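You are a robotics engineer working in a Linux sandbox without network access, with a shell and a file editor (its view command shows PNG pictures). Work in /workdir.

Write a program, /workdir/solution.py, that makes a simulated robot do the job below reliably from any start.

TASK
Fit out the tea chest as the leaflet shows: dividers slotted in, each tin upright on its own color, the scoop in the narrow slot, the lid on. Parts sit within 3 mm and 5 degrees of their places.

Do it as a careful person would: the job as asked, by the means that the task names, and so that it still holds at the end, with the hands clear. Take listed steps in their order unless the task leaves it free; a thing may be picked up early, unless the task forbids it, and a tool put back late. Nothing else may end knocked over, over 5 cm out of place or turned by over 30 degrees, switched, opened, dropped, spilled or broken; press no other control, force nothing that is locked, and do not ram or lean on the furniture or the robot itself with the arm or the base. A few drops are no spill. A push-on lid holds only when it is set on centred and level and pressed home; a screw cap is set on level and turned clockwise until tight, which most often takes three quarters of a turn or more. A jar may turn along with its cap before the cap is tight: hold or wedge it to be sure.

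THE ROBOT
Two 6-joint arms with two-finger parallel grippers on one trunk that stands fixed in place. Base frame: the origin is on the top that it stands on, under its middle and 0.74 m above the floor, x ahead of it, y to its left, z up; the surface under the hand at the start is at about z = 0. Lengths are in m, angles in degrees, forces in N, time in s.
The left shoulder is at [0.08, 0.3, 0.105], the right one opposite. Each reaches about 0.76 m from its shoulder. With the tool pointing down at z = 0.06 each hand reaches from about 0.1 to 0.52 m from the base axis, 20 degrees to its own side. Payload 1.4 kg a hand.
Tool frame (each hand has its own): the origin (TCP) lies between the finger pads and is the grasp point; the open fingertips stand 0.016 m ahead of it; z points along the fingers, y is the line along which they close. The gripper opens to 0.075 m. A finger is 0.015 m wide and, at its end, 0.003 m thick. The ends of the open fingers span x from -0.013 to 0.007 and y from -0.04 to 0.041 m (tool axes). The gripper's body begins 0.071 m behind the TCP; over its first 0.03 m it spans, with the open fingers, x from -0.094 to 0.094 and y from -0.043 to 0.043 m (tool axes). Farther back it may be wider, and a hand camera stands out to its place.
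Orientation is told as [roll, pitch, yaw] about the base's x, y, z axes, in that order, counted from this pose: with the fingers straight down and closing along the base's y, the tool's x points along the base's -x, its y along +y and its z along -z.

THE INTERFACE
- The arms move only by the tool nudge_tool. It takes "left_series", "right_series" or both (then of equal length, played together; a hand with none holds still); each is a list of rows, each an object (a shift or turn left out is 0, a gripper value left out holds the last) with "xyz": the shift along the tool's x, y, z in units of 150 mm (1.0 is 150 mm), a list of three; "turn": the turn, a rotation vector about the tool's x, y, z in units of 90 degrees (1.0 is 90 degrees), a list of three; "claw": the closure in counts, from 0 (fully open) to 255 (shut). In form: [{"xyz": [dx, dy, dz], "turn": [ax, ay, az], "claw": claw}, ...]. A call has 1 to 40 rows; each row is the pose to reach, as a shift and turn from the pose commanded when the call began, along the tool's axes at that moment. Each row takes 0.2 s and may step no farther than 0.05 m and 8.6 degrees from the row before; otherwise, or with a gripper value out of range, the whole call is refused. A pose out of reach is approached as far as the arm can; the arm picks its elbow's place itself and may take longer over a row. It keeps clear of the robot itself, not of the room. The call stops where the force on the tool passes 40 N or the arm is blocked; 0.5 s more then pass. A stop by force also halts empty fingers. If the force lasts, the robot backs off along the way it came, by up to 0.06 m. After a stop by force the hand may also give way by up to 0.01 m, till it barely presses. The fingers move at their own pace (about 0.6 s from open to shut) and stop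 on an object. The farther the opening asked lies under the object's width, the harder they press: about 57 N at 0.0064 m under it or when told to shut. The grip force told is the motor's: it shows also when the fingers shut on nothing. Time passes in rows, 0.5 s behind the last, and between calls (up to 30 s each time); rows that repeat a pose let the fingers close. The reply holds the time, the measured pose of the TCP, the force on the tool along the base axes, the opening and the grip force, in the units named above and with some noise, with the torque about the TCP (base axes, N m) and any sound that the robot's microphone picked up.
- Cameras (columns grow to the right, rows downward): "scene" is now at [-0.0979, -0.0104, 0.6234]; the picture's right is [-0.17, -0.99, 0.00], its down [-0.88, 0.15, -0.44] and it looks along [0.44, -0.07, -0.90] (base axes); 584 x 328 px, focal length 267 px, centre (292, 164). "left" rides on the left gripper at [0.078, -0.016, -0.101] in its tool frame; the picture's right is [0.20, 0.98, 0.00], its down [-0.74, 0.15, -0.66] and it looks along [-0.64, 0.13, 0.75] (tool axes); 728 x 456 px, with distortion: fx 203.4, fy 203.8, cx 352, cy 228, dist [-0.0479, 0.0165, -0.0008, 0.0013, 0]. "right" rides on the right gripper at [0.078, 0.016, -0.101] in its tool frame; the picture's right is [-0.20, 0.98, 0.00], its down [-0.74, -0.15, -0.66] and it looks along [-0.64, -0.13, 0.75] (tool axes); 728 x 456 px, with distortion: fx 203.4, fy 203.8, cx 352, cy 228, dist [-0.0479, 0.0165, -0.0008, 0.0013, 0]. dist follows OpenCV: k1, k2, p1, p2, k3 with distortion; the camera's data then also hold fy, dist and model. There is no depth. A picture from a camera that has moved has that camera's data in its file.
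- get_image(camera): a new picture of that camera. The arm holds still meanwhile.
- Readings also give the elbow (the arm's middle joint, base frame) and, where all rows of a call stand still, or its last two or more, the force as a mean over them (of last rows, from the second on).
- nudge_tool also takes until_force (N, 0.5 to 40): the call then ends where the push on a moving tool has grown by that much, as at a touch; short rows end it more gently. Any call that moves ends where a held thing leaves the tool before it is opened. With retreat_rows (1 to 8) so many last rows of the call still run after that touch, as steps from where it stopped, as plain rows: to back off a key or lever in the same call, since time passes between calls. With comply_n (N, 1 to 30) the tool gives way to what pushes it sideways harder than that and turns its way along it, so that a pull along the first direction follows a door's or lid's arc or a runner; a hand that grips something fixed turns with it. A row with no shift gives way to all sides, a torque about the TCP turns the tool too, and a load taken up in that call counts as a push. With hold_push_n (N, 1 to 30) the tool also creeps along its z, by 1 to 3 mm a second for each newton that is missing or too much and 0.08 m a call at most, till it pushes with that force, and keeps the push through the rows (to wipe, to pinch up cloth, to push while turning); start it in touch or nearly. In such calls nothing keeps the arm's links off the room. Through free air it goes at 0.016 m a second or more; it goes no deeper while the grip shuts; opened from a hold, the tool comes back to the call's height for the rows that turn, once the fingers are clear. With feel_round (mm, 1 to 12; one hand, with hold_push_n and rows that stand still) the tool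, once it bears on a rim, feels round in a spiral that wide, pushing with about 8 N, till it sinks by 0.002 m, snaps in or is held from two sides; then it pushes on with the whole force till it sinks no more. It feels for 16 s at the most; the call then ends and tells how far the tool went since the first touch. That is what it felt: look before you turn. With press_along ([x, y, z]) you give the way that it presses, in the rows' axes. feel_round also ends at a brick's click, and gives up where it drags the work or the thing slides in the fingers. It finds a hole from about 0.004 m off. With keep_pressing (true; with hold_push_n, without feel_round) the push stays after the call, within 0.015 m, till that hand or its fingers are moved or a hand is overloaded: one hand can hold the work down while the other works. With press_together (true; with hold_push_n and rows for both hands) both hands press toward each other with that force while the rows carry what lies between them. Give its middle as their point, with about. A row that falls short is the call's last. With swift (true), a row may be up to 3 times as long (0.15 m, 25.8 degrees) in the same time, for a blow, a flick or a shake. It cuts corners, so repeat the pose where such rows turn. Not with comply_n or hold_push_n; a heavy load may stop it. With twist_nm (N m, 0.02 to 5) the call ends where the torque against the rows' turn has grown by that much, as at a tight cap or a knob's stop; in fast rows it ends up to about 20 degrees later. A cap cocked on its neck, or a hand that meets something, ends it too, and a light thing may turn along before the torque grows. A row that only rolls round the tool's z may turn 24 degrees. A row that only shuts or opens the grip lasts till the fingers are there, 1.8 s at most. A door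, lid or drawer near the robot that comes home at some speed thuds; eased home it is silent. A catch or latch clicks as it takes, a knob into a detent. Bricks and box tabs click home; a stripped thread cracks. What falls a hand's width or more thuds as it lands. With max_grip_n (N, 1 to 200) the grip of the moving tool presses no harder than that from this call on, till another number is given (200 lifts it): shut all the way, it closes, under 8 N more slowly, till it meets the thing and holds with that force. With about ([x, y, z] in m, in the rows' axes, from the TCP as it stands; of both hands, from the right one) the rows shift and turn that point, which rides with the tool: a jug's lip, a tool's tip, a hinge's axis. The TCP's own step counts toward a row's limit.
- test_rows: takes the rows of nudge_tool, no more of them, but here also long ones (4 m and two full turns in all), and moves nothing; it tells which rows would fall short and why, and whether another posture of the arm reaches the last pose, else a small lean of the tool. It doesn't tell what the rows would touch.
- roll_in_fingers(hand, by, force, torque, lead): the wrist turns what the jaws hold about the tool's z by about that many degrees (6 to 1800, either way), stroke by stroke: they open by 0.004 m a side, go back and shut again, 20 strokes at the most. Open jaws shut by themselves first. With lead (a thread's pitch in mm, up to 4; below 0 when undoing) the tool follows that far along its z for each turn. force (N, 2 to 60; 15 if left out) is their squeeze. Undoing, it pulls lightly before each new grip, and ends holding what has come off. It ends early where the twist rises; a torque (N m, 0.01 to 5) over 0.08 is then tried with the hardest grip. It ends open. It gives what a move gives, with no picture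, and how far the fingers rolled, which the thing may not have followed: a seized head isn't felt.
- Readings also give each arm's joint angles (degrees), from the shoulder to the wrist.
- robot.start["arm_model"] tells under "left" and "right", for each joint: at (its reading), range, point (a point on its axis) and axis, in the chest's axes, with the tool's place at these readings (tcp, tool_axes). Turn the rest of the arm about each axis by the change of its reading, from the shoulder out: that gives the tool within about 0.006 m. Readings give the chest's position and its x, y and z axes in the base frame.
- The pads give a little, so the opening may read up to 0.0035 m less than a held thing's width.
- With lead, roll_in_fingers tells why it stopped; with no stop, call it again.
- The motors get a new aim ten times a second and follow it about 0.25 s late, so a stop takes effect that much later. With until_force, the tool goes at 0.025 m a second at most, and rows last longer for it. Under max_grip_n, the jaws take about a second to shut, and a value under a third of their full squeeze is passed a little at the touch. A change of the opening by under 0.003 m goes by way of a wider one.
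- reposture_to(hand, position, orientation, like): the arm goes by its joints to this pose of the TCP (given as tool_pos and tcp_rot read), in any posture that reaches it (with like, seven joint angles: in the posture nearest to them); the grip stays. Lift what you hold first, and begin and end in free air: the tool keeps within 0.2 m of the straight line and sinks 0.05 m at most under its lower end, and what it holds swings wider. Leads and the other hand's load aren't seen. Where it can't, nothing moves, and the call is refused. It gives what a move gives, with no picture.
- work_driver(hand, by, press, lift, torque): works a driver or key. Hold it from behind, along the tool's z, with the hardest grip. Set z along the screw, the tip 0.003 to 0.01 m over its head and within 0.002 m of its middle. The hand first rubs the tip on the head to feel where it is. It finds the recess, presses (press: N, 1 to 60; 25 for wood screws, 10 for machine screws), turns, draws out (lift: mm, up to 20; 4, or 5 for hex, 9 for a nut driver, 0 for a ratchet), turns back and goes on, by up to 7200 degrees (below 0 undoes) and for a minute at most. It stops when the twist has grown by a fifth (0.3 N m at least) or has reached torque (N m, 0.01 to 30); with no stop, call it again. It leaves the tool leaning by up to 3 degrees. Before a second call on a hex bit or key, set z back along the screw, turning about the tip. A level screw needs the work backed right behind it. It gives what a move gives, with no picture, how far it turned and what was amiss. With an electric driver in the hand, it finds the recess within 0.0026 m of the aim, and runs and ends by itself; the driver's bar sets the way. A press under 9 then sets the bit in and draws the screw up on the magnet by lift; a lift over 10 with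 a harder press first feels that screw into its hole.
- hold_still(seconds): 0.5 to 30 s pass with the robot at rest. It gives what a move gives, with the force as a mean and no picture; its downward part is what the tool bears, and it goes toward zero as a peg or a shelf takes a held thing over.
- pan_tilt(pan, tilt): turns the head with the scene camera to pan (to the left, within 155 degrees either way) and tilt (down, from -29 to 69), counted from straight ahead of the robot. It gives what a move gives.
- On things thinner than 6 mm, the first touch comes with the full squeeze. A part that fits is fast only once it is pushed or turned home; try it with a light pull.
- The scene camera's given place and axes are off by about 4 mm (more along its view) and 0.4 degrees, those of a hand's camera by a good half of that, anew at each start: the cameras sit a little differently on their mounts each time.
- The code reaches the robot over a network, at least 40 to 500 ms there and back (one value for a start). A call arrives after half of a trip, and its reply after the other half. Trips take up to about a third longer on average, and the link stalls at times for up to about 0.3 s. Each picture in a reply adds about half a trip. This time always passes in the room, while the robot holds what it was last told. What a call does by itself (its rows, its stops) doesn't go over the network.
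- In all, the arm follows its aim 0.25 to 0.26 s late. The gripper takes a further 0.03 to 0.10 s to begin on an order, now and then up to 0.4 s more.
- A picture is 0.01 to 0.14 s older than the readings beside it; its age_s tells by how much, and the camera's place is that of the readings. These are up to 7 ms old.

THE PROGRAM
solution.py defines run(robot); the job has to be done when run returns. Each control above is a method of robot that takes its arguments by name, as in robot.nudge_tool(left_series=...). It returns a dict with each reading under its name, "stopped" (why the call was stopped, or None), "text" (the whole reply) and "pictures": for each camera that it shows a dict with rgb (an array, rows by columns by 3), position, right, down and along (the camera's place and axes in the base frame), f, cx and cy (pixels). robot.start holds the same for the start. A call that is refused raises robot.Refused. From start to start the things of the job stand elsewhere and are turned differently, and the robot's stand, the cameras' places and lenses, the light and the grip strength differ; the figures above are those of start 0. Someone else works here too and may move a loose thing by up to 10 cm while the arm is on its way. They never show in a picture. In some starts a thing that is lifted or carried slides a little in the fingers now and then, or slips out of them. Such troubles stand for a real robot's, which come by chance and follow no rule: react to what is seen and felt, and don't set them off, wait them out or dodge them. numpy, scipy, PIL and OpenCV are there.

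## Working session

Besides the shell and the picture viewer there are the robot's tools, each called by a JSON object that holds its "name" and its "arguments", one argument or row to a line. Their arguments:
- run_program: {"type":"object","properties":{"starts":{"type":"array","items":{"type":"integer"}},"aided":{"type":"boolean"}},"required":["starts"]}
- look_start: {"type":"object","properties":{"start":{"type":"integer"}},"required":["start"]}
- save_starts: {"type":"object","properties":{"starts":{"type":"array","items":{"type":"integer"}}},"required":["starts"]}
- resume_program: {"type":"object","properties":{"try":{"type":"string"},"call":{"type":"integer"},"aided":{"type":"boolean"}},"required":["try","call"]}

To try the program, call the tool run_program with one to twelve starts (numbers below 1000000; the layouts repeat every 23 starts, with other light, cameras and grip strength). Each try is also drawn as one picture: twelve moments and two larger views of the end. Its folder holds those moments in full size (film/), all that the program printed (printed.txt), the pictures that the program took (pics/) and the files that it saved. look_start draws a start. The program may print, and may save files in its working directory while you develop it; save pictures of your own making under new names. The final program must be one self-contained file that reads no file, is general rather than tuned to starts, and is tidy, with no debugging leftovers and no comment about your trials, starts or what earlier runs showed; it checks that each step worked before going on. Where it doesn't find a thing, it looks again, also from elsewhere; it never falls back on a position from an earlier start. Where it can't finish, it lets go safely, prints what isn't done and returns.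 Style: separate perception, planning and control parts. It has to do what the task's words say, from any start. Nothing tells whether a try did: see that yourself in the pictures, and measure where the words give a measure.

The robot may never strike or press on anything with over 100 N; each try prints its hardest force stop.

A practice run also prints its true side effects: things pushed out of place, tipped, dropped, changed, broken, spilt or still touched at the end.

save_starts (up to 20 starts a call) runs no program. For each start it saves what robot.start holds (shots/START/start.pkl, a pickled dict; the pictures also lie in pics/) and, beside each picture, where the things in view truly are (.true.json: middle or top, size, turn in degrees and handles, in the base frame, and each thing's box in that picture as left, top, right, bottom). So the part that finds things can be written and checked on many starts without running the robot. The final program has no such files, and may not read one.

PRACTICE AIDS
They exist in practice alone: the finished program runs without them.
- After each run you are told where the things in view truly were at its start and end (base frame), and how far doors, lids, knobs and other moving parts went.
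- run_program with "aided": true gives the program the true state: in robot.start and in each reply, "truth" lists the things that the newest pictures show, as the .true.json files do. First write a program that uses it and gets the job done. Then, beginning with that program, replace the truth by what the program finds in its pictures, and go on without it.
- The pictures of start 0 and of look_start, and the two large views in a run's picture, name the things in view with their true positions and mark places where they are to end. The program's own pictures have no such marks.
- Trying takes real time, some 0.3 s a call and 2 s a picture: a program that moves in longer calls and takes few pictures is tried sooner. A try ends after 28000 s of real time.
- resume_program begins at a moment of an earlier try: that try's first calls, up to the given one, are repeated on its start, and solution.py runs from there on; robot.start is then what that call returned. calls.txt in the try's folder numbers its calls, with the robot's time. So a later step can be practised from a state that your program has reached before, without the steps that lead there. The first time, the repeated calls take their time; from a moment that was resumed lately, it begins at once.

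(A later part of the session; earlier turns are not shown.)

```bash
cd /workdir; cat src/0_head.py src/1_parts.py
```

```text
"""Fits out the tea chest: dividers, tins, scoop and lid, in the leaflet's order.

The scene camera finds the things roughly.  Every grasp and every fit is then steered by a hand
camera, which measures the part and the chest in the same picture, so that the errors of the
arm's readings drop out.  Poses are 4 x 4 matrices in the base frame; lengths are in metres.
"""
from collections import namedtuple
from contextlib import suppress
from functools import cached_property
from operator import itemgetter

import cv2
import numpy as np
from scipy.spatial.transform import Rotation

# ======================================================================================
# Geometry
# ======================================================================================

X, Y, Z = np.eye(3)
DEG = np.pi / 180
TOOL_DOWN = np.diag([-1.0, 1.0, -1.0])      # the pose from which the robot counts orientations
FINGERS_DOWN = np.diag([1.0, -1.0, -1.0])      # with the hand's camera toward x
first_item = itemgetter(0)


def pose(rotation=None, position=None):
    result = np.eye(4)
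    if rotation is not None:
        result[:3, :3] = rotation
    if position is not None:
        result[:3, 3] = position
    return result


def turn(vector):
    """Rotation matrix of a rotation vector."""
    return Rotation.from_rotvec(vector).as_matrix()


def turn_of(frame):
    """Rotation vector of a pose."""
    return Rotation.from_matrix(frame[:3, :3]).as_rotvec()


def upright(x=0.0, y=0.0, z=0.0, yaw=0.0):
    c, s = np.cos(yaw), np.sin(yaw)
    return np.array([[c, -s, 0, x], [s, c, 0, y], [0, 0, 1, z], [0, 0, 0, 1.0]])


def yaw_of(frame):
    return np.arctan2(frame[1, 0], frame[0, 0])


def lean_of(frame):
    """Angle between a pose's z axis and the vertical."""
    return np.arccos(np.clip(frame[2, 2], -1, 1))


def inverse(frame):
    return pose(frame[:3, :3].T, -frame[:3, :3].T @ frame[:3, 3])


def carry(frame, points):
    """Points given in a frame, expressed in that frame's parent."""
    return np.asarray(points) @ frame[:3, :3].T + frame[:3, 3]


def shifted(frame, offset):
    return pose(frame[:3, :3], frame[:3, 3] + offset)


def stood_up(frame, height):
    """The upright pose on the table that keeps a thing's point at that height in place."""
    return upright(*carry(frame, height * Z)[:2], 0, yaw_of(frame))


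def blend(start, end, share):
    """The pose that lies a share of the way from start to end."""
    rotation = start[:3, :3] @ turn(share * turn_of(inverse(start) @ end))
    return pose(rotation, start[:3, 3] + share * (end[:3, 3] - start[:3, 3]))


def gap_between(a, b):
    """Distance and angle between two poses."""
    return np.linalg.norm(a[:3, 3] - b[:3, 3]), np.linalg.norm(turn_of(inverse(a) @ b))


def stray(points, a, b):
    """How far apart sideways the points of a thing lie at two of its poses."""
    return np.linalg.norm((carry(a, points) - carry(b, points))[:, :2], axis=1).max()


def nearest_rotation(matrix):
    u, _, v = np.linalg.svd(matrix)
    return u @ v


def grid(xs, ys, zs):
    return np.stack(np.meshgrid(xs, ys, zs, indexing="ij"), -1).reshape(-1, 3).astype(float)


def circle(radius, z, count=48):
    angles = np.arange(count) * 2 * np.pi / count
    return np.stack([radius * np.cos(angles), radius * np.sin(angles), np.full(count, z)], 1)


def box(x0, x1, y0, y1, z0, z1):
    return np.sort([[x0, y0, z0], [x1, y1, z1]], 0)


def corners(solid):
    return grid(*solid.T)


def ramp(values, low, high):
    return np.clip((values - low) / (high - low), 0, 1)

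# ======================================================================================
# What the things look like.  Each has its origin in the middle of its foot.
# ======================================================================================

FLOOR, LEDGE, RIM = 0.008, 0.039, 0.046      # heights in the chest
PITCH, CELLS_Y, SLOT_Y = 0.057, 0.022, -0.0587
TIN_RADIUS, TIN_TOP, TIN_HEIGHT = 0.0235, 0.0219, 0.060      # the top's radius is that of its colour
TIN_BAND = (0.0048, 0.0445)      # a tin's side shows its colour between these heights
LYING = pose(turn(np.pi / 2 * Y), [-TIN_HEIGHT / 2, 0, TIN_RADIUS])      # a fallen tin, with its cap toward x
DIVIDER_HEIGHT, DIVIDER_HALF = 0.038, 0.0025
REST_PITCH, REST_TOP = 0.036, 0.008
LID_TOP, KNOB_TOP, KNOB_RADIUS = 0.0415, 0.064, 0.011
HANDLE_HALF, HANDLE_TOP, BOWL = 0.0065, 0.017, 0.019      # the scoop's bowl begins at that x

# The leaflet's cells, as (column, row), in the order of its steps.
CELLS = {"blue": (1, 1), "green": (0, 1), "red": (-1, 1),
         "black": (1, -1), "purple": (0, -1), "yellow": (-1, -1)}

# Mixes of red, green and blue (relative to the table) in which a thing stands out.  Those of the
# colours are zero or less for the table, for steel and for white.
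PALE = np.array([1, 1, 1]) / 3
TINTS = {"red": np.array([0.9, -0.5, -0.4]), "green": np.array([-0.85, 1.0, -0.2]),
         "blue": np.array([-0.9, 0.0, 0.66]), "yellow": np.array([0.4, 0.4, -0.8]),
         "purple": np.array([0.2, -1.0, 0.68]), "black": -PALE,
         "scoop": np.array([1.0, 0.1, -1.1])}
IN_SHADOW = 0.6      # leniency for edges that a shadow can turn from light to dark


def cell_centre(colour):
    column, row = CELLS[colour]
    return np.array([column * PITCH, CELLS_Y + row * PITCH / 2])


def line(start, end, side, tint=PALE, leniency=0.0, spacing=0.004):
    """Samples of a straight edge, one row each: place, direction, the side on which the tint is
    stronger, the tint, and how much any other change of colour counts as well."""
    start, end = np.array(start, float), np.array(end, float)
    length = np.linalg.norm(end - start)
    along = (end - start) / length
    count = int(length / spacing) + 1
    trim = min(0.0015, length / 3)
    steps = np.linspace(trim, length - trim, count) if count > 1 else np.array([length / 2])
    rest = np.tile(np.r_[along, side, tint, leniency], (count, 1))
    return np.hstack([start + steps[:, None] * along, rest])


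def rectangle(x, y, z, half_x, half_y, tint=PALE, leniency=0.0):
    """A level outline whose inside has more of the tint."""
    return np.vstack(
        [line([x - half_x, y + s * half_y, z], [x + half_x, y + s * half_y, z], -s * Y, tint, leniency)
         for s in (-1, 1)] +
        [line([x + s * half_x, y - half_y, z], [x + s * half_x, y + half_y, z], -s * X, tint, leniency)
         for s in (-1, 1)])


def loop(points, tint, side=None, spacing=0.003):
    """A level, closed curve that has more of the tint inside, or on the given side."""
    points = np.vstack([points, points[:1]])
    ends = np.r_[0, np.cumsum(np.linalg.norm(np.diff(points, axis=0), axis=1))]
    marks = np.linspace(0, ends[-1], round(ends[-1] / spacing), endpoint=False)
    places = np.column_stack([np.interp(marks, ends, column) for column in points.T])
    along = np.roll(places, -1, 0) - np.roll(places, 1, 0)
    along /= np.linalg.norm(along, axis=1, keepdims=True)
    sides = np.cross(Z, along) if side is None else np.tile(side, (len(places), 1))
    return np.hstack([places, along, sides, np.tile(np.r_[tint, 0], (len(places), 1))])


def oval(x0, x1, half_y, z, corner):
    """Points round a level rectangle with round corners."""
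    rim = carry(upright(yaw=np.pi / 32), circle(corner, z, 32))
    rim[:, 0] += np.where(rim[:, 0] > 0, x1 - corner, x0 + corner)
    rim[:, 1] += np.where(rim[:, 1] > 0, half_y - corner, corner - half_y)
    return rim


def rounded_block(x0, x1, half_y, height, corner, bevels):
    """Points on a block with round corners and softened lower and upper edges."""
    rims = []
    for angle in np.linspace(0, np.pi / 2, 4):
        for bevel, face, way in zip(bevels, (0, height), (1, -1)):
            inset, rise = bevel * (1 - np.sin(angle)), bevel * (1 - np.cos(angle))
            rims.append(oval(x0 + inset, x1 - inset, half_y - inset, face + way * rise, corner - inset))
    return np.vstack(rims)


class Shape:
    """A thing's look: fixed edges, rounded lumps (points, tint) whose outlines depend on the
    view, and the boxes that hide its edges.  Lumps of steel have no tint."""

    def __init__(self, edges=(), lumps=(), solids=()):
        self.edges = np.vstack([np.zeros((0, 13)), *edges])
        self.lumps = list(lumps)
        self.solids = np.array(solids).reshape(-1, 2, 3)

    def moved(self, frame):
        """The same shape set into another by a pose that turns it by quarter turns only."""
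        edges = self.edges.copy()
        edges[:, :3] = carry(frame, edges[:, :3])
        edges[:, 3:6] = edges[:, 3:6] @ frame[:3, :3].T
        edges[:, 6:9] = edges[:, 6:9] @ frame[:3, :3].T
        return Shape([edges], [(carry(frame, points), tint) for points, tint in self.lumps],
                     [np.sort(carry(frame, solid), 0) for solid in self.solids])

    def __add__(self, other):
        return Shape([self.edges, other.edges], self.lumps + other.lumps,
                     [*self.solids, *other.solids])


def chest_shape(filled=()):
    """The chest; the patches of the filled cells are covered."""
    inner, back, front, groove = 0.0832, 0.0767, -0.0327, 0.003
    lip_x, lip_y, slot_half = 0.0899, 0.0834, 0.018
    top = RIM - 0.0004
    edges = [rectangle(0, 0, top, lip_x, lip_y),
             rectangle(0, 0, LEDGE, 0.095, 0.0885, -PALE),
             rectangle(0, 0, 0, 0.095, 0.0885, -PALE),
             rectangle(0, SLOT_Y, top, inner, slot_half, -PALE)]
    for colour in CELLS:
        if colour not in filled:
            edges += [rectangle(*cell_centre(colour), FLOOR, 0.0222, 0.0222),
                      rectangle(*cell_centre(colour), FLOOR, 0.0195, 0.0195, -PALE)]
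    walls = [(s * X, s * inner * X, Y, [front, CELLS_Y, back]) for s in (-1, 1)]
    walls += [(s * Y, y * Y, X, [-inner, -PITCH / 2, PITCH / 2, inner])
              for s, y in ((1, back), (-1, front))]
    for out, face, along, stops in walls:
        for i, (a, b) in enumerate(zip(stops, stops[1:])):
            a, b = a + groove * (i > 0), b - groove * (i < len(stops) - 2)
            edges.append(line(face + a * along + top * Z, face + b * along + top * Z, out))
        for stop in stops[1:-1]:
            for s in (-1, 1):
                mouth = face + (stop + s * groove) * along + top * Z
                edges += [line(mouth, mouth + 0.004 * out, s * along),
                          line(mouth, mouth - 0.033 * Z, s * along)]
    solids = [box(-0.095, 0.095, -0.0885, 0.0885, 0, FLOOR),
              box(-lip_x, lip_x, back, lip_y, 0, top),
              box(-lip_x, lip_x, SLOT_Y + slot_half, front, 0, top),
              box(-lip_x, lip_x, -lip_y, SLOT_Y - slot_half, 0, top)]
    for s in (-1, 1):
        solids += [box(s * inner, s * lip_x, -lip_y, lip_y, 0, top),
                   box(s * lip_x, s * 0.095, -0.0885, 0.0885, 0, LEDGE),
                   box(-0.095, 0.095, s * lip_y, s * 0.0885, 0, LEDGE)]
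    return Shape(edges, solids=solids)


def divider_shape(half_length, top_notches=(), bottom_notches=()):
    """On top, a darker strip of end grain shows at each end and beside each notch."""
    half, top, notch, grain = DIVIDER_HALF, DIVIDER_HEIGHT, 0.0029, 0.00125

    def pieces(notches):
        stops = [-half_length] + [x + s * notch for x in notches for s in (-1, 1)] + [half_length]
        return list(zip(stops[::2], stops[1::2]))

    def across(x, side):
        return line([x, -half, top], [x, half, top], side * X, PALE, IN_SHADOW, 0.002)

    edges, solids = [], [box(-half_length, half_length, -half, half, top / 2 - 0.001, top / 2 + 0.001)]
    for a, b in pieces(top_notches):
        edges += [line([a, s * half, top], [b, s * half, top], -s * Y, PALE, IN_SHADOW, 0.002) for s in (-1, 1)]
        edges += [across(x + s * inset, s) for x, s in ((a, 1), (b, -1)) for inset in (0, grain)]
        solids.append(box(a, b, -half, half, top / 2, top))
    for a, b in pieces(bottom_notches):
        edges += [line([a, s * half, 0], [b, s * half, 0], Z, leniency=1) for s in (-1, 1)]
        solids.append(box(a, b, -half, half, 0, top / 2))
    for x in bottom_notches:
        edges += [across(x + s * (notch + inset), s * side) for s in (-1, 1) for inset, side in ((0, -1), (grain, 1))]
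    return Shape(edges, solids=solids)


def rest_shape():
    edges = [rectangle(0, 0, z, 0.055, 0.05, -PALE, IN_SHADOW) for z in (0.001, REST_TOP - 0.001)]
    return Shape(edges, solids=[box(-0.055, 0.055, -0.05, 0.05, 0, REST_TOP - 0.001)])


def tin_shape(colour):
    """The colour shows on top, and between the steel of the cap and that of the foot."""
    rings = [(TIN_TOP, TIN_HEIGHT, None), (0.0234, TIN_BAND[1], -Z), (0.0233, TIN_BAND[0], Z)]
    core = [box(-x, x, -y, y, 0, TIN_HEIGHT + 0.0003) for x, y, _ in circle(TIN_RADIUS + 0.0002, 0, 32)[1:8]]
    return Shape([loop(circle(radius, z, 96), TINTS[colour], side) for radius, z, side in rings], solids=core)


def fallen_tin_shape(colour):
    rims = [circle(TIN_RADIUS, z) for z in (0, *TIN_BAND, TIN_HEIGHT)]
    drums = zip(map(np.vstack, zip(rims, rims[1:])), (None, TINTS[colour], None))
    return (tin_shape(colour) + Shape(lumps=drums)).moved(LYING)


def scoop_shape():
    tint = TINTS["scoop"]
    handle = rounded_block(-0.075, BOWL + 0.004, HANDLE_HALF, HANDLE_TOP, 0.0035, (0.003, 0.0007))
    bowl = rounded_block(BOWL, 0.075, 0.015, 0.018, 0.0125, (0.0085, 0.0003))
    return Shape([loop(oval(BOWL + 0.0026, 0.0726, 0.0125, 0.0184, 0.011), -PALE)], [(handle, tint), (bowl, tint)])


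def lid_shape():
    edges = [rectangle(0, 0, LID_TOP, 0.0713, 0.0648),
             rectangle(0, 0, 0.04, 0.095, 0.0885, leniency=1),
             rectangle(0, 0, 0, 0.095, 0.0885, -PALE)]
    return Shape(edges, solids=[box(-0.095, 0.095, -0.0885, 0.0885, 0, 0.04)])


# A pattern lists likenesses, each with a weight and the spots where it is expected.


def moved_pattern(pattern, frame):
    return [(name, weight, carry(frame, spots)) for name, weight, spots in pattern]


def frame_spots(half_x, half_y, z, count=9):
    xs, ys = np.linspace(-half_x, half_x, count), np.linspace(-half_y, half_y, count)
    return np.vstack([grid(xs, [-half_y, half_y], [z]), grid([-half_x, half_x], ys[1:-1], [z])])


def chest_pattern(filled):
    pattern = [("bright", 0.6, frame_spots(0.087, 0.081, RIM)),
               ("bright", 0.2, grid(np.linspace(-0.07, 0.07, 8), [-0.0367], [RIM])),
               ("bright", -0.6, frame_spots(0.094, 0.088, LEDGE + 0.002)),
               ("bright", -0.2, grid(np.linspace(-0.07, 0.07, 8), [SLOT_Y], [RIM]))]
    for colour in CELLS:
        spots = circle(0.016, FLOOR + TIN_HEIGHT * (colour in filled), 8)
        pattern.append((colour, 0.17, spots + np.r_[cell_centre(colour), 0]))
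    return pattern


def divider_pattern(rows, foot):
    """Dividers that stand side by side at a height, each given by its half length and its y."""
    top = foot + DIVIDER_HEIGHT
    tops = np.vstack([grid(np.arange(0.004 - half, half, 0.009), [y], [top]) for half, y in rows])
    ends = np.vstack([grid([-half - 0.014, -half - 0.007, half + 0.007, half + 0.014], [y], [top])
                      for half, y in rows])
    return [("bright", 1.3, tops), ("bright", -1.0, np.vstack([tops + 0.008 * Y, tops - 0.008 * Y])),
            ("bright", -0.3, ends), ("maple", 0.2, tops)]


def rest_pattern(rows):
    plate = grid(np.linspace(-0.048, 0.048, 6), [-0.046, -0.018, 0.018, 0.046], [REST_TOP])
    if rows:
        return divider_pattern(rows, REST_TOP) + [("walnut", 0.3, plate)]
    return [("walnut", 1.0, plate), ("walnut", -1.0, frame_spots(0.064, 0.059, REST_TOP))]


def tin_pattern(colour):
    """A tin's top: a white label between two segments of its colour."""
    label = grid(np.linspace(-0.013, 0.013, 5), [-0.002, 0.002], [TIN_HEIGHT])
    segments = np.vstack([grid([-0.009, 0, 0.009], [-0.014, 0.014], [TIN_HEIGHT]),
                          grid([0], [-0.018, 0.018], [TIN_HEIGHT])])
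    contrast = {"black": 0.7, "yellow": 0.1}.get(colour, 0.3)
    return [("bright", contrast, label), ("bright", -contrast, segments), (colour, 1.1 - contrast, segments),
            (colour, -0.3, label), (colour, -0.4, circle(0.03, TIN_HEIGHT, 12))]


def fallen_tin_pattern(colour, frame):
    """What shows from above of a tin at a pose: two rings of its colour, between which the label
    may or may not show, and one of its ends."""
    up, side, rise = frame[2, :2], np.linalg.norm(frame[2, :2]), frame[2, 2]

    def band(*heights):
        spots = np.vstack([circle(TIN_RADIUS, z, 16) for z in heights])
        return spots[spots[:, :2] @ up > 0.5 * side * TIN_RADIUS - 1e-9]

    share, label = (side + 0.25) / (side + 0.25 + 0.8 * max(rise, 0)), circle(0.002, TIN_HEIGHT, 3)
    pattern = [(colour, 0.9 * share, band(0.008, 0.041)), (colour, 0.2 * share, band(0.018, 0.03)),
               (colour, -0.3, band(0.053))]
    if rise > 0.1:
        pattern += [(colour, 1.1 * (1 - share), circle(0.018, TIN_HEIGHT, 12)),
                    (colour, -0.3 * (1 - share), label), ("bright", 0.2 * (1 - share), label)]
    if rise < -0.1:
        pattern.append((colour, 0.4 * rise, circle(0.014, 0, 8)))
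    surroundings = frame_spots(side * TIN_HEIGHT / 2 + abs(rise) * TIN_RADIUS + 0.012, 0.036, 0, 5)
    return moved_pattern(pattern, frame) + [(colour, -0.6, carry(frame, TIN_HEIGHT / 2 * Z) + surroundings)]


def tin_spots(heights, end, radii):
    """Spots round a fallen tin's side and on its top (end 1) or foot (end -1), with the ways they face."""
    spots = [circle(TIN_RADIUS, z, 24) for z in heights] + [circle(r, TIN_HEIGHT * (end > 0), 12) for r in radii]
    ways = [circle(1, 0, 24)] * len(heights) + [circle(0, end, 12)] * len(radii)
    return carry(LYING, np.vstack(spots)), np.vstack(ways) @ LYING[:3, :3].T


def tin_shell(depth):
    """Points that lie that deep in a fallen tin."""
    heights = np.linspace(depth, TIN_HEIGHT - depth, 7)
    return carry(LYING, np.vstack([circle(TIN_RADIUS - depth, z, 16) for z in heights]))


def scoop_pattern():
    handle, bowl = np.arange(-0.07, 0.012, 0.008), np.arange(0.028, 0.07, 0.008)
    flanks = grid(handle, [-0.015, 0.015], [0.008])
    around = np.vstack([grid(bowl, [-0.025, 0.025], [0.008]), grid([-0.085, 0.085], [-0.004, 0, 0.004], [0.008])])
    return [("warm", 0.9, grid(handle, [-0.002, 0.002], [0.012])), ("warm", -0.9, flanks),
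            ("warm", 0.55, grid(bowl, [-0.011, 0, 0.011], [0.012])), ("warm", -0.55, around),
            ("table", 0.25, grid(handle, [-0.025, 0.025], [0]))]


def lid_pattern():
    inlay, border = frame_spots(0.066, 0.0595, LID_TOP), frame_spots(0.077, 0.0705, LID_TOP)
    return [("bright", 0.6, inlay), ("bright", -0.6, border), ("maple", 0.2, inlay), ("walnut", 0.3, border),
            ("walnut", 0.2, frame_spots(0.089, 0.0825, 0.04))]


def leaflet_pattern():
    def on_sheet(ys, zs):
        spots = grid([0], ys, zs)
        return spots + 0.5 * spots[:, 2:] * X

    across, up = np.linspace(-0.18, 0.18, 12), np.linspace(0.02, 0.16, 6)
    return [("white", 0.4, on_sheet(across, [0.012])), ("white", -0.4, grid([-0.012], across, [0])),
            ("white", 0.6, on_sheet([-0.2, -0.19, 0.19, 0.2], up)),
            ("white", -0.6, on_sheet([-0.232, -0.222, 0.222, 0.232], up))]


# A finger's section at several depths along the tool: (z, thickness, least x, greatest x).
FINGER = [(0.016, 0.003, -0.008, 0.007), (-0.010, 0.0078, -0.027, 0.008),
          (-0.050, 0.024, -0.062, 0.009), (-0.072, 0.025, -0.094, 0.009)]
HAND_BODY = box(-0.094, 0.012, -0.047, 0.047, -0.105, -0.065)
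HAND_MOTOR = box(-0.078, -0.010, -0.034, 0.034, -0.20, -0.105)
HAND_CAMERA = box(0.062, 0.100, -0.036, 0.036, -0.125, -0.088)


def finger_pieces(opening):
    """The corner points of the convex pieces of both fingers, in the tool frame."""
    pieces = []
    for side in (-1, 1):
        sections = [grid([x0, x1], [side * opening / 2, side * (opening / 2 + thick)], [z])
                    for z, thick, x0, x1 in FINGER]
        pieces += [np.vstack(pair) for pair in zip(sections, sections[1:])]
    return pieces


def finger_shape(side):
    """The outline of the open fingers as the camera of that hand sees it."""
    lines = [([-0.0432, 0.0376, -0.046], [-0.0076, 0.0376, 0.016], Y),
             ([-0.0424, -0.0374, -0.0362], [-0.0069, -0.0374, 0.012], -Y),
             ([-0.002, 0.0277, -0.0706], [-0.002, 0.0013, -0.0706], -Z)]
    for s in (-1, 1):
        lines += [([0.007, s * 0.0424, -0.009], [0.007, s * 0.0604, -0.053], -s * Y),
                  ([0.007, s * 0.04, 0.0098], [0.007, s * 0.04285, -0.006], -s * Y)]
    mirror = np.array([1, -side, 1])
    return Shape([line(mirror * a, mirror * b, mirror * dark, -PALE, spacing=0.002) for a, b, dark in lines])


def finger_surface():
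    """Points on the shut fingers from the tips back, and the way that each goes as they open."""
    depths = [0.016, 0.012, 0.008, 0.004, 0, -0.005, -0.01, -0.016, -0.023, -0.031, -0.04, -0.05, -0.06]
    table = np.array(FINGER[::-1])
    points = []
    for z in depths:
        thick, x0, x1 = (np.interp(z, table[:, 0], column) for column in table.T[1:])
        points.append(grid(np.linspace(x0, x1, 4), [-thick, -1e-6, 1e-6, thick], [z]))
    return np.vstack(points), np.sign(np.vstack(points) * Y) / 2


FINGER_POINTS, FINGER_WAYS = finger_surface()


def finger_points(opening):
    """Points on the fingers at one opening, or at each of several."""
    return FINGER_POINTS + np.multiply.outer(opening, FINGER_WAYS)


def hull_points(solid, spacing):
    """Points on the faces of a box."""
    points = grid(*[np.linspace(a, b, int(np.ceil((b - a) / spacing)) + 1) for a, b in solid.T])
    return points[np.isclose(points[:, None], solid).any((1, 2))]


HAND_POINTS = np.vstack([hull_points(solid, 0.04) for solid in (HAND_BODY, HAND_MOTOR, HAND_CAMERA)])
ARM_RADIUS = 0.035


def block(solid, rounding=0.0):
    """A box with rounded upright edges, as middle, half sizes and that radius."""
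    return np.r_[solid.mean(0), np.ptp(solid, axis=0) / 2, rounding]


def post(radius, z0, z1):
    return block(box(-radius, radius, -radius, radius, z0, z1), radius)


TRUNK = [(upright(), np.array([post(0.025, 0, 0.7), post(0.045, 0, 0.05)]))] + [
    (upright(0.06, y), np.array([post(0.042, 0, 0.14), block(box(-0.036, 0.036, -0.1, 0.1, -0.01, 0.004))]))
    for y in (-0.3, 0.3)]
# The robot keeps a hand out of these boxes round its arms' feet, and its fingers that far from the upper arm.
KEEP_OUT = [(upright(0.06, y), np.array([block(box(-0.044, 0.044, -0.108, 0.108, -0.01, 0.053))])) for y in (-0.3, 0.3)]
KEEP_OFF = 0.049
```

```bash
cd /workdir; cat src/5_job.py
```

```text
# ======================================================================================
# The job
# ======================================================================================

CARRY_HEIGHT = 0.085      # of a part's foot, when it comes over the chest
FITTINGS = {Divider: DividerFitting, Tin: Fitting, Scoop: ScoopFitting, Lid: LidFitting}
LOOKOUTS = np.radians([[swing, shoulder, 80 - shoulder, 85, 0, 0]
                       for shoulder in (-10, 22) for swing in (70, 25, -20, -62)])


class Job:
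    def __init__(self, robot):
        self.workplace = Workplace()
        self.chest = self.workplace.chest
        self.arms = {side: Arm(robot, side) for side in (1, -1)}
        self.eyes = Eyes(robot, self.arms, self.workplace)
        self.planner = Planner(self.workplace, {side: arm.linkage for side, arm in self.arms.items()},
                               self.eyes.is_bare)

    # ---- getting about

    def travel(self, arm, joints, opening=None):
        self.park(self.arms[-arm.side])
        self.go(arm, joints, opening)

    def go(self, arm, joints, opening=None):
        arm.regain_aim()
        linkage, start, end = arm.linkage, arm.joints, joints
        lead, tail = [], []
        if start[0] * arm.side > 100 * DEG:
            start = linkage.aloft(end[0])
            lead = paced(linkage, [arm.joints, start], 0.012)
        if end[0] * arm.side > 100 * DEG:
            end = linkage.aloft(start[0])
            tail = paced(linkage, [end, joints], 0.012)
        path = self.planner.path(arm.side, start, end, max(arm.width, opening or 0), arm.load, arm.part)
        arm.follow([*lead, *path, *tail], opening)

    def park(self, arm):
        if np.abs(arm.joints - arm.linkage.parked).max() > 8 * DEG:
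            self.go(arm, arm.linkage.parked)

    # ---- finding things

    def views(self):
        """Sets of pictures of the table: first the scene camera's, then one after another from the hands."""
        for arm in self.arms.values():
            self.park(arm)
        yield [self.eyes.scene_view(pan) for pan in (25, -25, 0)]
        for postures in (LOOKOUTS[:4], LOOKOUTS[4:]):
            for arm in self.arms.values():
                for joints in postures * [arm.side, 1, 1, 1, 1, 1]:
                    if arm.part is None and self.planner.is_clear(arm.side, joints, arm.width):
                        self.travel(arm, joints)
                        view = self.eyes.hand_view(arm)
                        self.eyes.block_robot(view, arm)
                        yield [view]

    def find(self, things):
        """Looks for things from place after place, till it is sure of them all."""
        best = {thing: (0.7 * thing.sure, None) for thing in things}
        for number, views in enumerate(self.views()):
            if self.eyes.overview is None:
                self.eyes.find_leaflets(views[-1])
            for thing in things:
                if thing.pose is None:
                    best[thing] = max(best[thing], *(self.eyes.best_sighting(view, thing) for view in views),
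                                      key=first_item)
                    if best[thing][0] > thing.sure:
                        thing.move_to(best[thing][1])
            if number == 0:
                self.eyes.keep_overview(views[-1])
            print("  find", views[0].name, {t.name[:3]: round(best[t][0], 2) for t in things if t.pose is None or not number})  #DBG
            if all(thing.pose is not None for thing in things):
                break
        for thing in things:
            thing.move_to(best[thing][1])
        self.workplace.left_end = max([self.workplace.left_end] + [thing.pose[1, 3] for thing in things
                                                                   if thing.pose is not None])
        if self.chest in things and self.chest.pose is not None:
            for arm in self.arms.values():
                arm.calibration.expect_chest(self.chest.pose, 0.012)

    def require(self, thing):
        if thing.pose is None:
            self.find([thing])
        if thing.pose is None:
            raise Setback(f"the {thing.name} can't be found")

    # ---- handling

    def look_at(self, arm, part, reaches=WIDELY):
        return self.eyes.locate_part(arm, self.eyes.hand_view(arm), part, reaches)[0]

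    def inspect(self, part):
        """Looks from high up how a part lies that has gone astray."""
        side, tool = self.planner.lookout(part)
        arm = self.arms[side]
        self.travel(arm, arm.linkage.posture(tool), arm.OPEN)
        view = self.eyes.hand_view(arm)
        if isinstance(part, FallenTin) and gap_between(self.chest.pose, part.pose)[0] < 0.25:
            with suppress(Lost):
                self.eyes.locate(arm, view, self.chest)
        self.eyes.locate_part(arm, view, part)

    def approach(self, arm, part, grip):
        """Comes over a part with open fingers, and measures it and its neighbours."""
        self.travel(arm, arm.linkage.posture(shifted(part.pose @ grip, part.rise * Z)),
                    self.planner.opening(part, grip))
        view = self.eyes.hand_view(arm)
        try:
            self.eyes.locate_part(arm, view, part)
        except Lost:
            if isinstance(part, Tin) and part not in self.chest.contents and self.eyes.has_fallen(view, part):
                raise Setback(f"the {part.name} has fallen over") from None
            raise
        self.eyes.check_neighbours(view, self.workplace.holder(part))

    def pick(self, arm, part, grip):
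        holder, opening, goal = self.workplace.holder(part), self.planner.opening(part, grip), part.pose @ grip
        part.width = part.width_at(grip)
        for _ in range(3):
            arm.close_in(shifted(goal, 0.025 * Z))
            goal = self.look_at(arm, part) @ grip
            if stray(finger_points(opening)[:16], arm.tool, goal) < 0.15 * (opening - part.width) + 0.0005:
                break
        arm.glide(goal)
        if self.planner.is_hemmed_in(part) and arm.tool[2, 3] > goal[2, 3] + 0.004:
            part.tries += 1
            arm.rise(0.025)
            raise Setback(f"the fingers don't get round the {part.name}")
        arm.set_fingers(0)
        if not part.width - 0.004 < arm.width < part.width + 0.003:
            raise Setback(f"the fingers missed the {part.name}")
        try:
            seen = self.look_at(arm, part, NEARBY)
            arm.held = inverse(arm.tool) @ seen
        except Lost:
            arm.held = inverse(grip)
        arm.part = part
        d = arm.held @ grip  #DBG
        print("  width", arm.width, "held vs plan", (d[:3, 3] * 1000).round(1), np.degrees(turn_of(d)).round(1), np.degrees(arm.joints).round())  #DBG
        try:
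            arm.glide(shifted(arm.tool, part.rise * Z))
        finally:
            if not arm.is_empty:      # else it has sunk back to where it stood
                holder.contents.pop(part, None)
                part.offset = upright()

    def set_down(self, arm, part, tool):
        spot = stood_up(tool @ arm.held, 0)
        self.travel(arm, arm.linkage.posture(shifted(tool, part.rise * Z)))
        self.eyes.locate_held(arm, self.eyes.hand_view(arm))
        arm.close_in(shifted(spot @ inverse(arm.held), 0.02 * Z))
        arm.glide(shifted(spot @ inverse(arm.held), -0.003 * Z), stride=0.005, until_force=20)
        part.pose, part.measured, part.relay_cost = spot, spot, 2 * part.relay_cost
        arm.let_go(part.width + part.margin, part.rise)

    def viewpoint(self, arm, tool):
        """A posture near a pose over the chest, from which the camera sees the tins past the lid."""
        options = []
        for offset in np.vstack([circle(radius, 0, 12) for radius in (0.11, 0.14, 0.18)]):
            joints = arm.linkage.raised(arm.linkage.posture(shifted(tool, offset)), 0)
            if self.planner.is_clear(arm.side, joints, arm.width, arm.load, arm.part):
                share = self.eyes.in_sight(arm, arm.linkage.tool(joints), self.chest)
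                options.append((min(share, 0.6) - 2 * np.linalg.norm(offset), joints))
        print("  viewpoints", sorted(round(o[0], 2) for o in options)[-3:], len(options))  #DBG
        if not options:
            raise BadGrip("there is no room to look at the chest")
        return max(options, key=first_item)[1]

    def check_chest(self, arm, above):
        """Looks past the lid whether the chest still stands where the empty hand measured it."""
        tops = self.chest.landmarks.edges[:, :3]
        if arm.survey is None or arm.part.tries > 1 or stray(tops, arm.surveyed_chest, self.chest.pose) > 0.014:
            raise BadGrip("the chest has to be measured anew")
        self.travel(arm, self.viewpoint(arm, arm.linkage.tool(above)))
        fit = self.eyes.by_landmarks(self.eyes.hand_view(arm), self.chest, self.chest.pose)
        print("  check", round(fit.support, 2), fit.points, round(stray(tops, fit.pose, self.chest.pose), 4))  #DBG
        if fit.support < 0.45 or stray(tops, fit.pose, self.chest.pose) > 0.02:
            raise BadGrip("the chest has moved")

    def seat(self, arm, part):
        """Sets a part into the chest, unless the chest turns out to have moved too far for that."""
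        tool = self.planner.seat_options(arm.side, part, inverse(arm.held)[None])[0].tool
        seat, joints = inverse(self.chest.pose) @ tool @ arm.held, arm.linkage.posture(tool)
        above = arm.linkage.raised(joints, CARRY_HEIGHT - seat[2, 3])
        print("  seat", np.degrees(joints).round())  #DBG
        if isinstance(part, Lid):
            self.check_chest(arm, above)
        self.travel(arm, above)
        fitting = FITTINGS[type(part)](arm, self.eyes, self.chest, seat)
        fitting.look()
        distance, angle = gap_between(fitting.goal(0), tool)
        if distance > 0.02 or angle > 10 * DEG:
            return False
        fitting.insert()
        self.chest.contents[part], part.tries = seat, part.tries + 1
        self.chest.move_to(self.chest.pose)
        arm.let_go(self.planner.opening(part, inverse(arm.held)), 0.05)
        if isinstance(part, Lid):
            part.astray = True
            self.go(arm, arm.calibration.joints(arm.survey[0]))
        view = self.eyes.hand_view(arm)
        _, chest = self.eyes.locate_part(arm, view, part)
        if not isinstance(part, Lid):
            self.eyes.check_tins(view, chest)
        print("  PLACED", (part.offset[:3, 3] * 1000).round(2), np.degrees(turn_of(part.offset)).round(2))  #DBG
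        return self.sits_well(part)

    def sits_well(self, part):
        return part in self.chest.contents and part.is_home()

    def survey(self, arm, lid, grip):
        """Lets the empty hand measure the chest from where it will set the lid on.  A lid that lies
        astray on the chest has to be set down beside it first."""
        cost, tool = self.planner.seat_options(arm.side, lid, grip[None])[0]
        self.arms[-arm.side].survey = arm.survey = None
        if np.isfinite(cost) and (lid in self.chest.contents or lid.pose[2, 3] < 0.012):
            self.travel(arm, arm.linkage.raised(arm.linkage.posture(tool), lid.rise), lid.width + lid.margin)
            self.eyes.survey(arm, self.eyes.hand_view(arm))

    def fetch(self, part):
        """Takes a part, unless it has moved too far for the plan.  Tells whether that turns out not
        to be due, as it sits in its place already or as an earlier part doesn't."""
        self.require(self.workplace.holder(part))
        if part.astray and part not in self.chest.contents:
            self.inspect(part)
            if isinstance(part, FallenTin) and self.workplace.settle(part):
                return False
        leg = self.planner.next_leg(part)
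        arm, before, grip = self.arms[leg.side], part.pose, inverse(part.pose) @ leg.start
        if isinstance(part, Lid):
            self.survey(arm, part, grip)
            if self.to_do()[0] is not part:
                return True
        self.approach(arm, part, grip)
        print("  RECHECK", (part.offset[:3, 3] * 1000).round(2), np.degrees(turn_of(part.offset)).round(2)) if part in self.chest.contents else None  #DBG
        if self.sits_well(part):
            return True
        distance, angle = gap_between(before, part.pose)
        cost = self.planner.table_options(arm.side, part, part.pose, grip[None], (0,))[0].cost
        if distance < 0.025 and angle < 15 * DEG and np.isfinite(cost):
            self.pick(arm, part, grip)
        return False

    def advance(self, part):
        """Takes the next step with a part, and tells whether it then sits in its place."""
        self.require(self.chest)
        part = part.fallen or part
        arm = next((arm for arm in self.arms.values() if arm.part is part), None)
        if arm is None:
            return self.fetch(part)
        leg = self.planner.next_leg(part, arm.side, arm.held)
        if leg.end is not None:
            self.set_down(arm, part, leg.end)
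        elif isinstance(part, FallenTin):
            arm.part, arm.held, part.tin.fallen = part.tin, arm.held @ LYING, None
        else:
            return self.seat(arm, part)
        return False

    # ---- setbacks

    def forget(self, thing):
        """Gives up a thing's place.  A tin or the lid may have come to lie askew in the chest; for
        other parts in it or in the rest, the place of the whole is doubted first.  A part that is
        astray is first sought from other sides."""
        holder = self.workplace.holder(thing)
        thing.refuted.append(thing.pose)
        if holder is not thing and isinstance(thing, (Tin, Lid)):
            del holder.contents[thing]
            thing.drop(thing.pose)
        elif len(thing.refuted) % 3 == 0:
            holder.contents.pop(thing, None)
            thing.move_to(None)
        elif not thing.astray:
            holder.move_to(None)

    def recover(self, unload):
        """Brings the hands up to a safe height, and if asked sets down what they hold."""
        for arm in self.arms.values():
            if arm.part is not None and arm.is_empty:
                part, arm.part = arm.part, None
                if self.workplace.holder(part) is part:
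                    self.workplace.note_slip(part, arm.tool @ arm.held)
            if arm.tool[2, 3] < 0.12:
                if arm.part is None:
                    arm.set_fingers(min(arm.width + Part.release, arm.OPEN))
                arm.rise(0.125 - arm.tool[2, 3])
            if unload and arm.part is not None:
                self.set_down(arm, arm.part, self.planner.resting_place(arm.side, arm.part, arm.held))

    def fit_in(self, part):
        setback, troubles = None, []
        for _ in range(36):
            try:
                if setback is not None:
                    self.recover(isinstance(setback, BadGrip))
                setback = None
                if self.advance(part):
                    return
            except Setback as error:
                setback = error
                print("  SETBACK", error)  #DBG
                troubles.append(str(error))
                if troubles.count(str(error)) > 6:
                    break
                if isinstance(error, Lost):
                    self.forget(error.thing)
        raise setback or Setback(f"the {part.name} doesn't sit in its place")

    def withdraw(self):
        """Sets down whatever the hands hold, and takes them clear of the table."""
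        for _ in range(3):
            try:
                self.recover(True)
                for arm in self.arms.values():
                    self.park(arm)
                return
            except Setback as error:
                print(f"While withdrawing, {error}.")

    def to_do(self):
        return [part for part in self.workplace.parts if not self.sits_well(part)]

    def run(self):
        workplace = self.workplace
        try:
            self.find([self.chest, workplace.lid, workplace.rest, *workplace.tins, workplace.scoop])
            for _ in range(3 * len(workplace.parts)):
                if self.to_do():
                    print("==", self.to_do()[0].name)  #DBG
                    self.fit_in(self.to_do()[0])
        except Setback as error:
            print(f"Stopped, as {error}.")
        self.withdraw()
        if self.to_do():
            print(f"Not in place: {', '.join(part.name for part in self.to_do())}.")


def run(robot):
    Job(robot).run()
```

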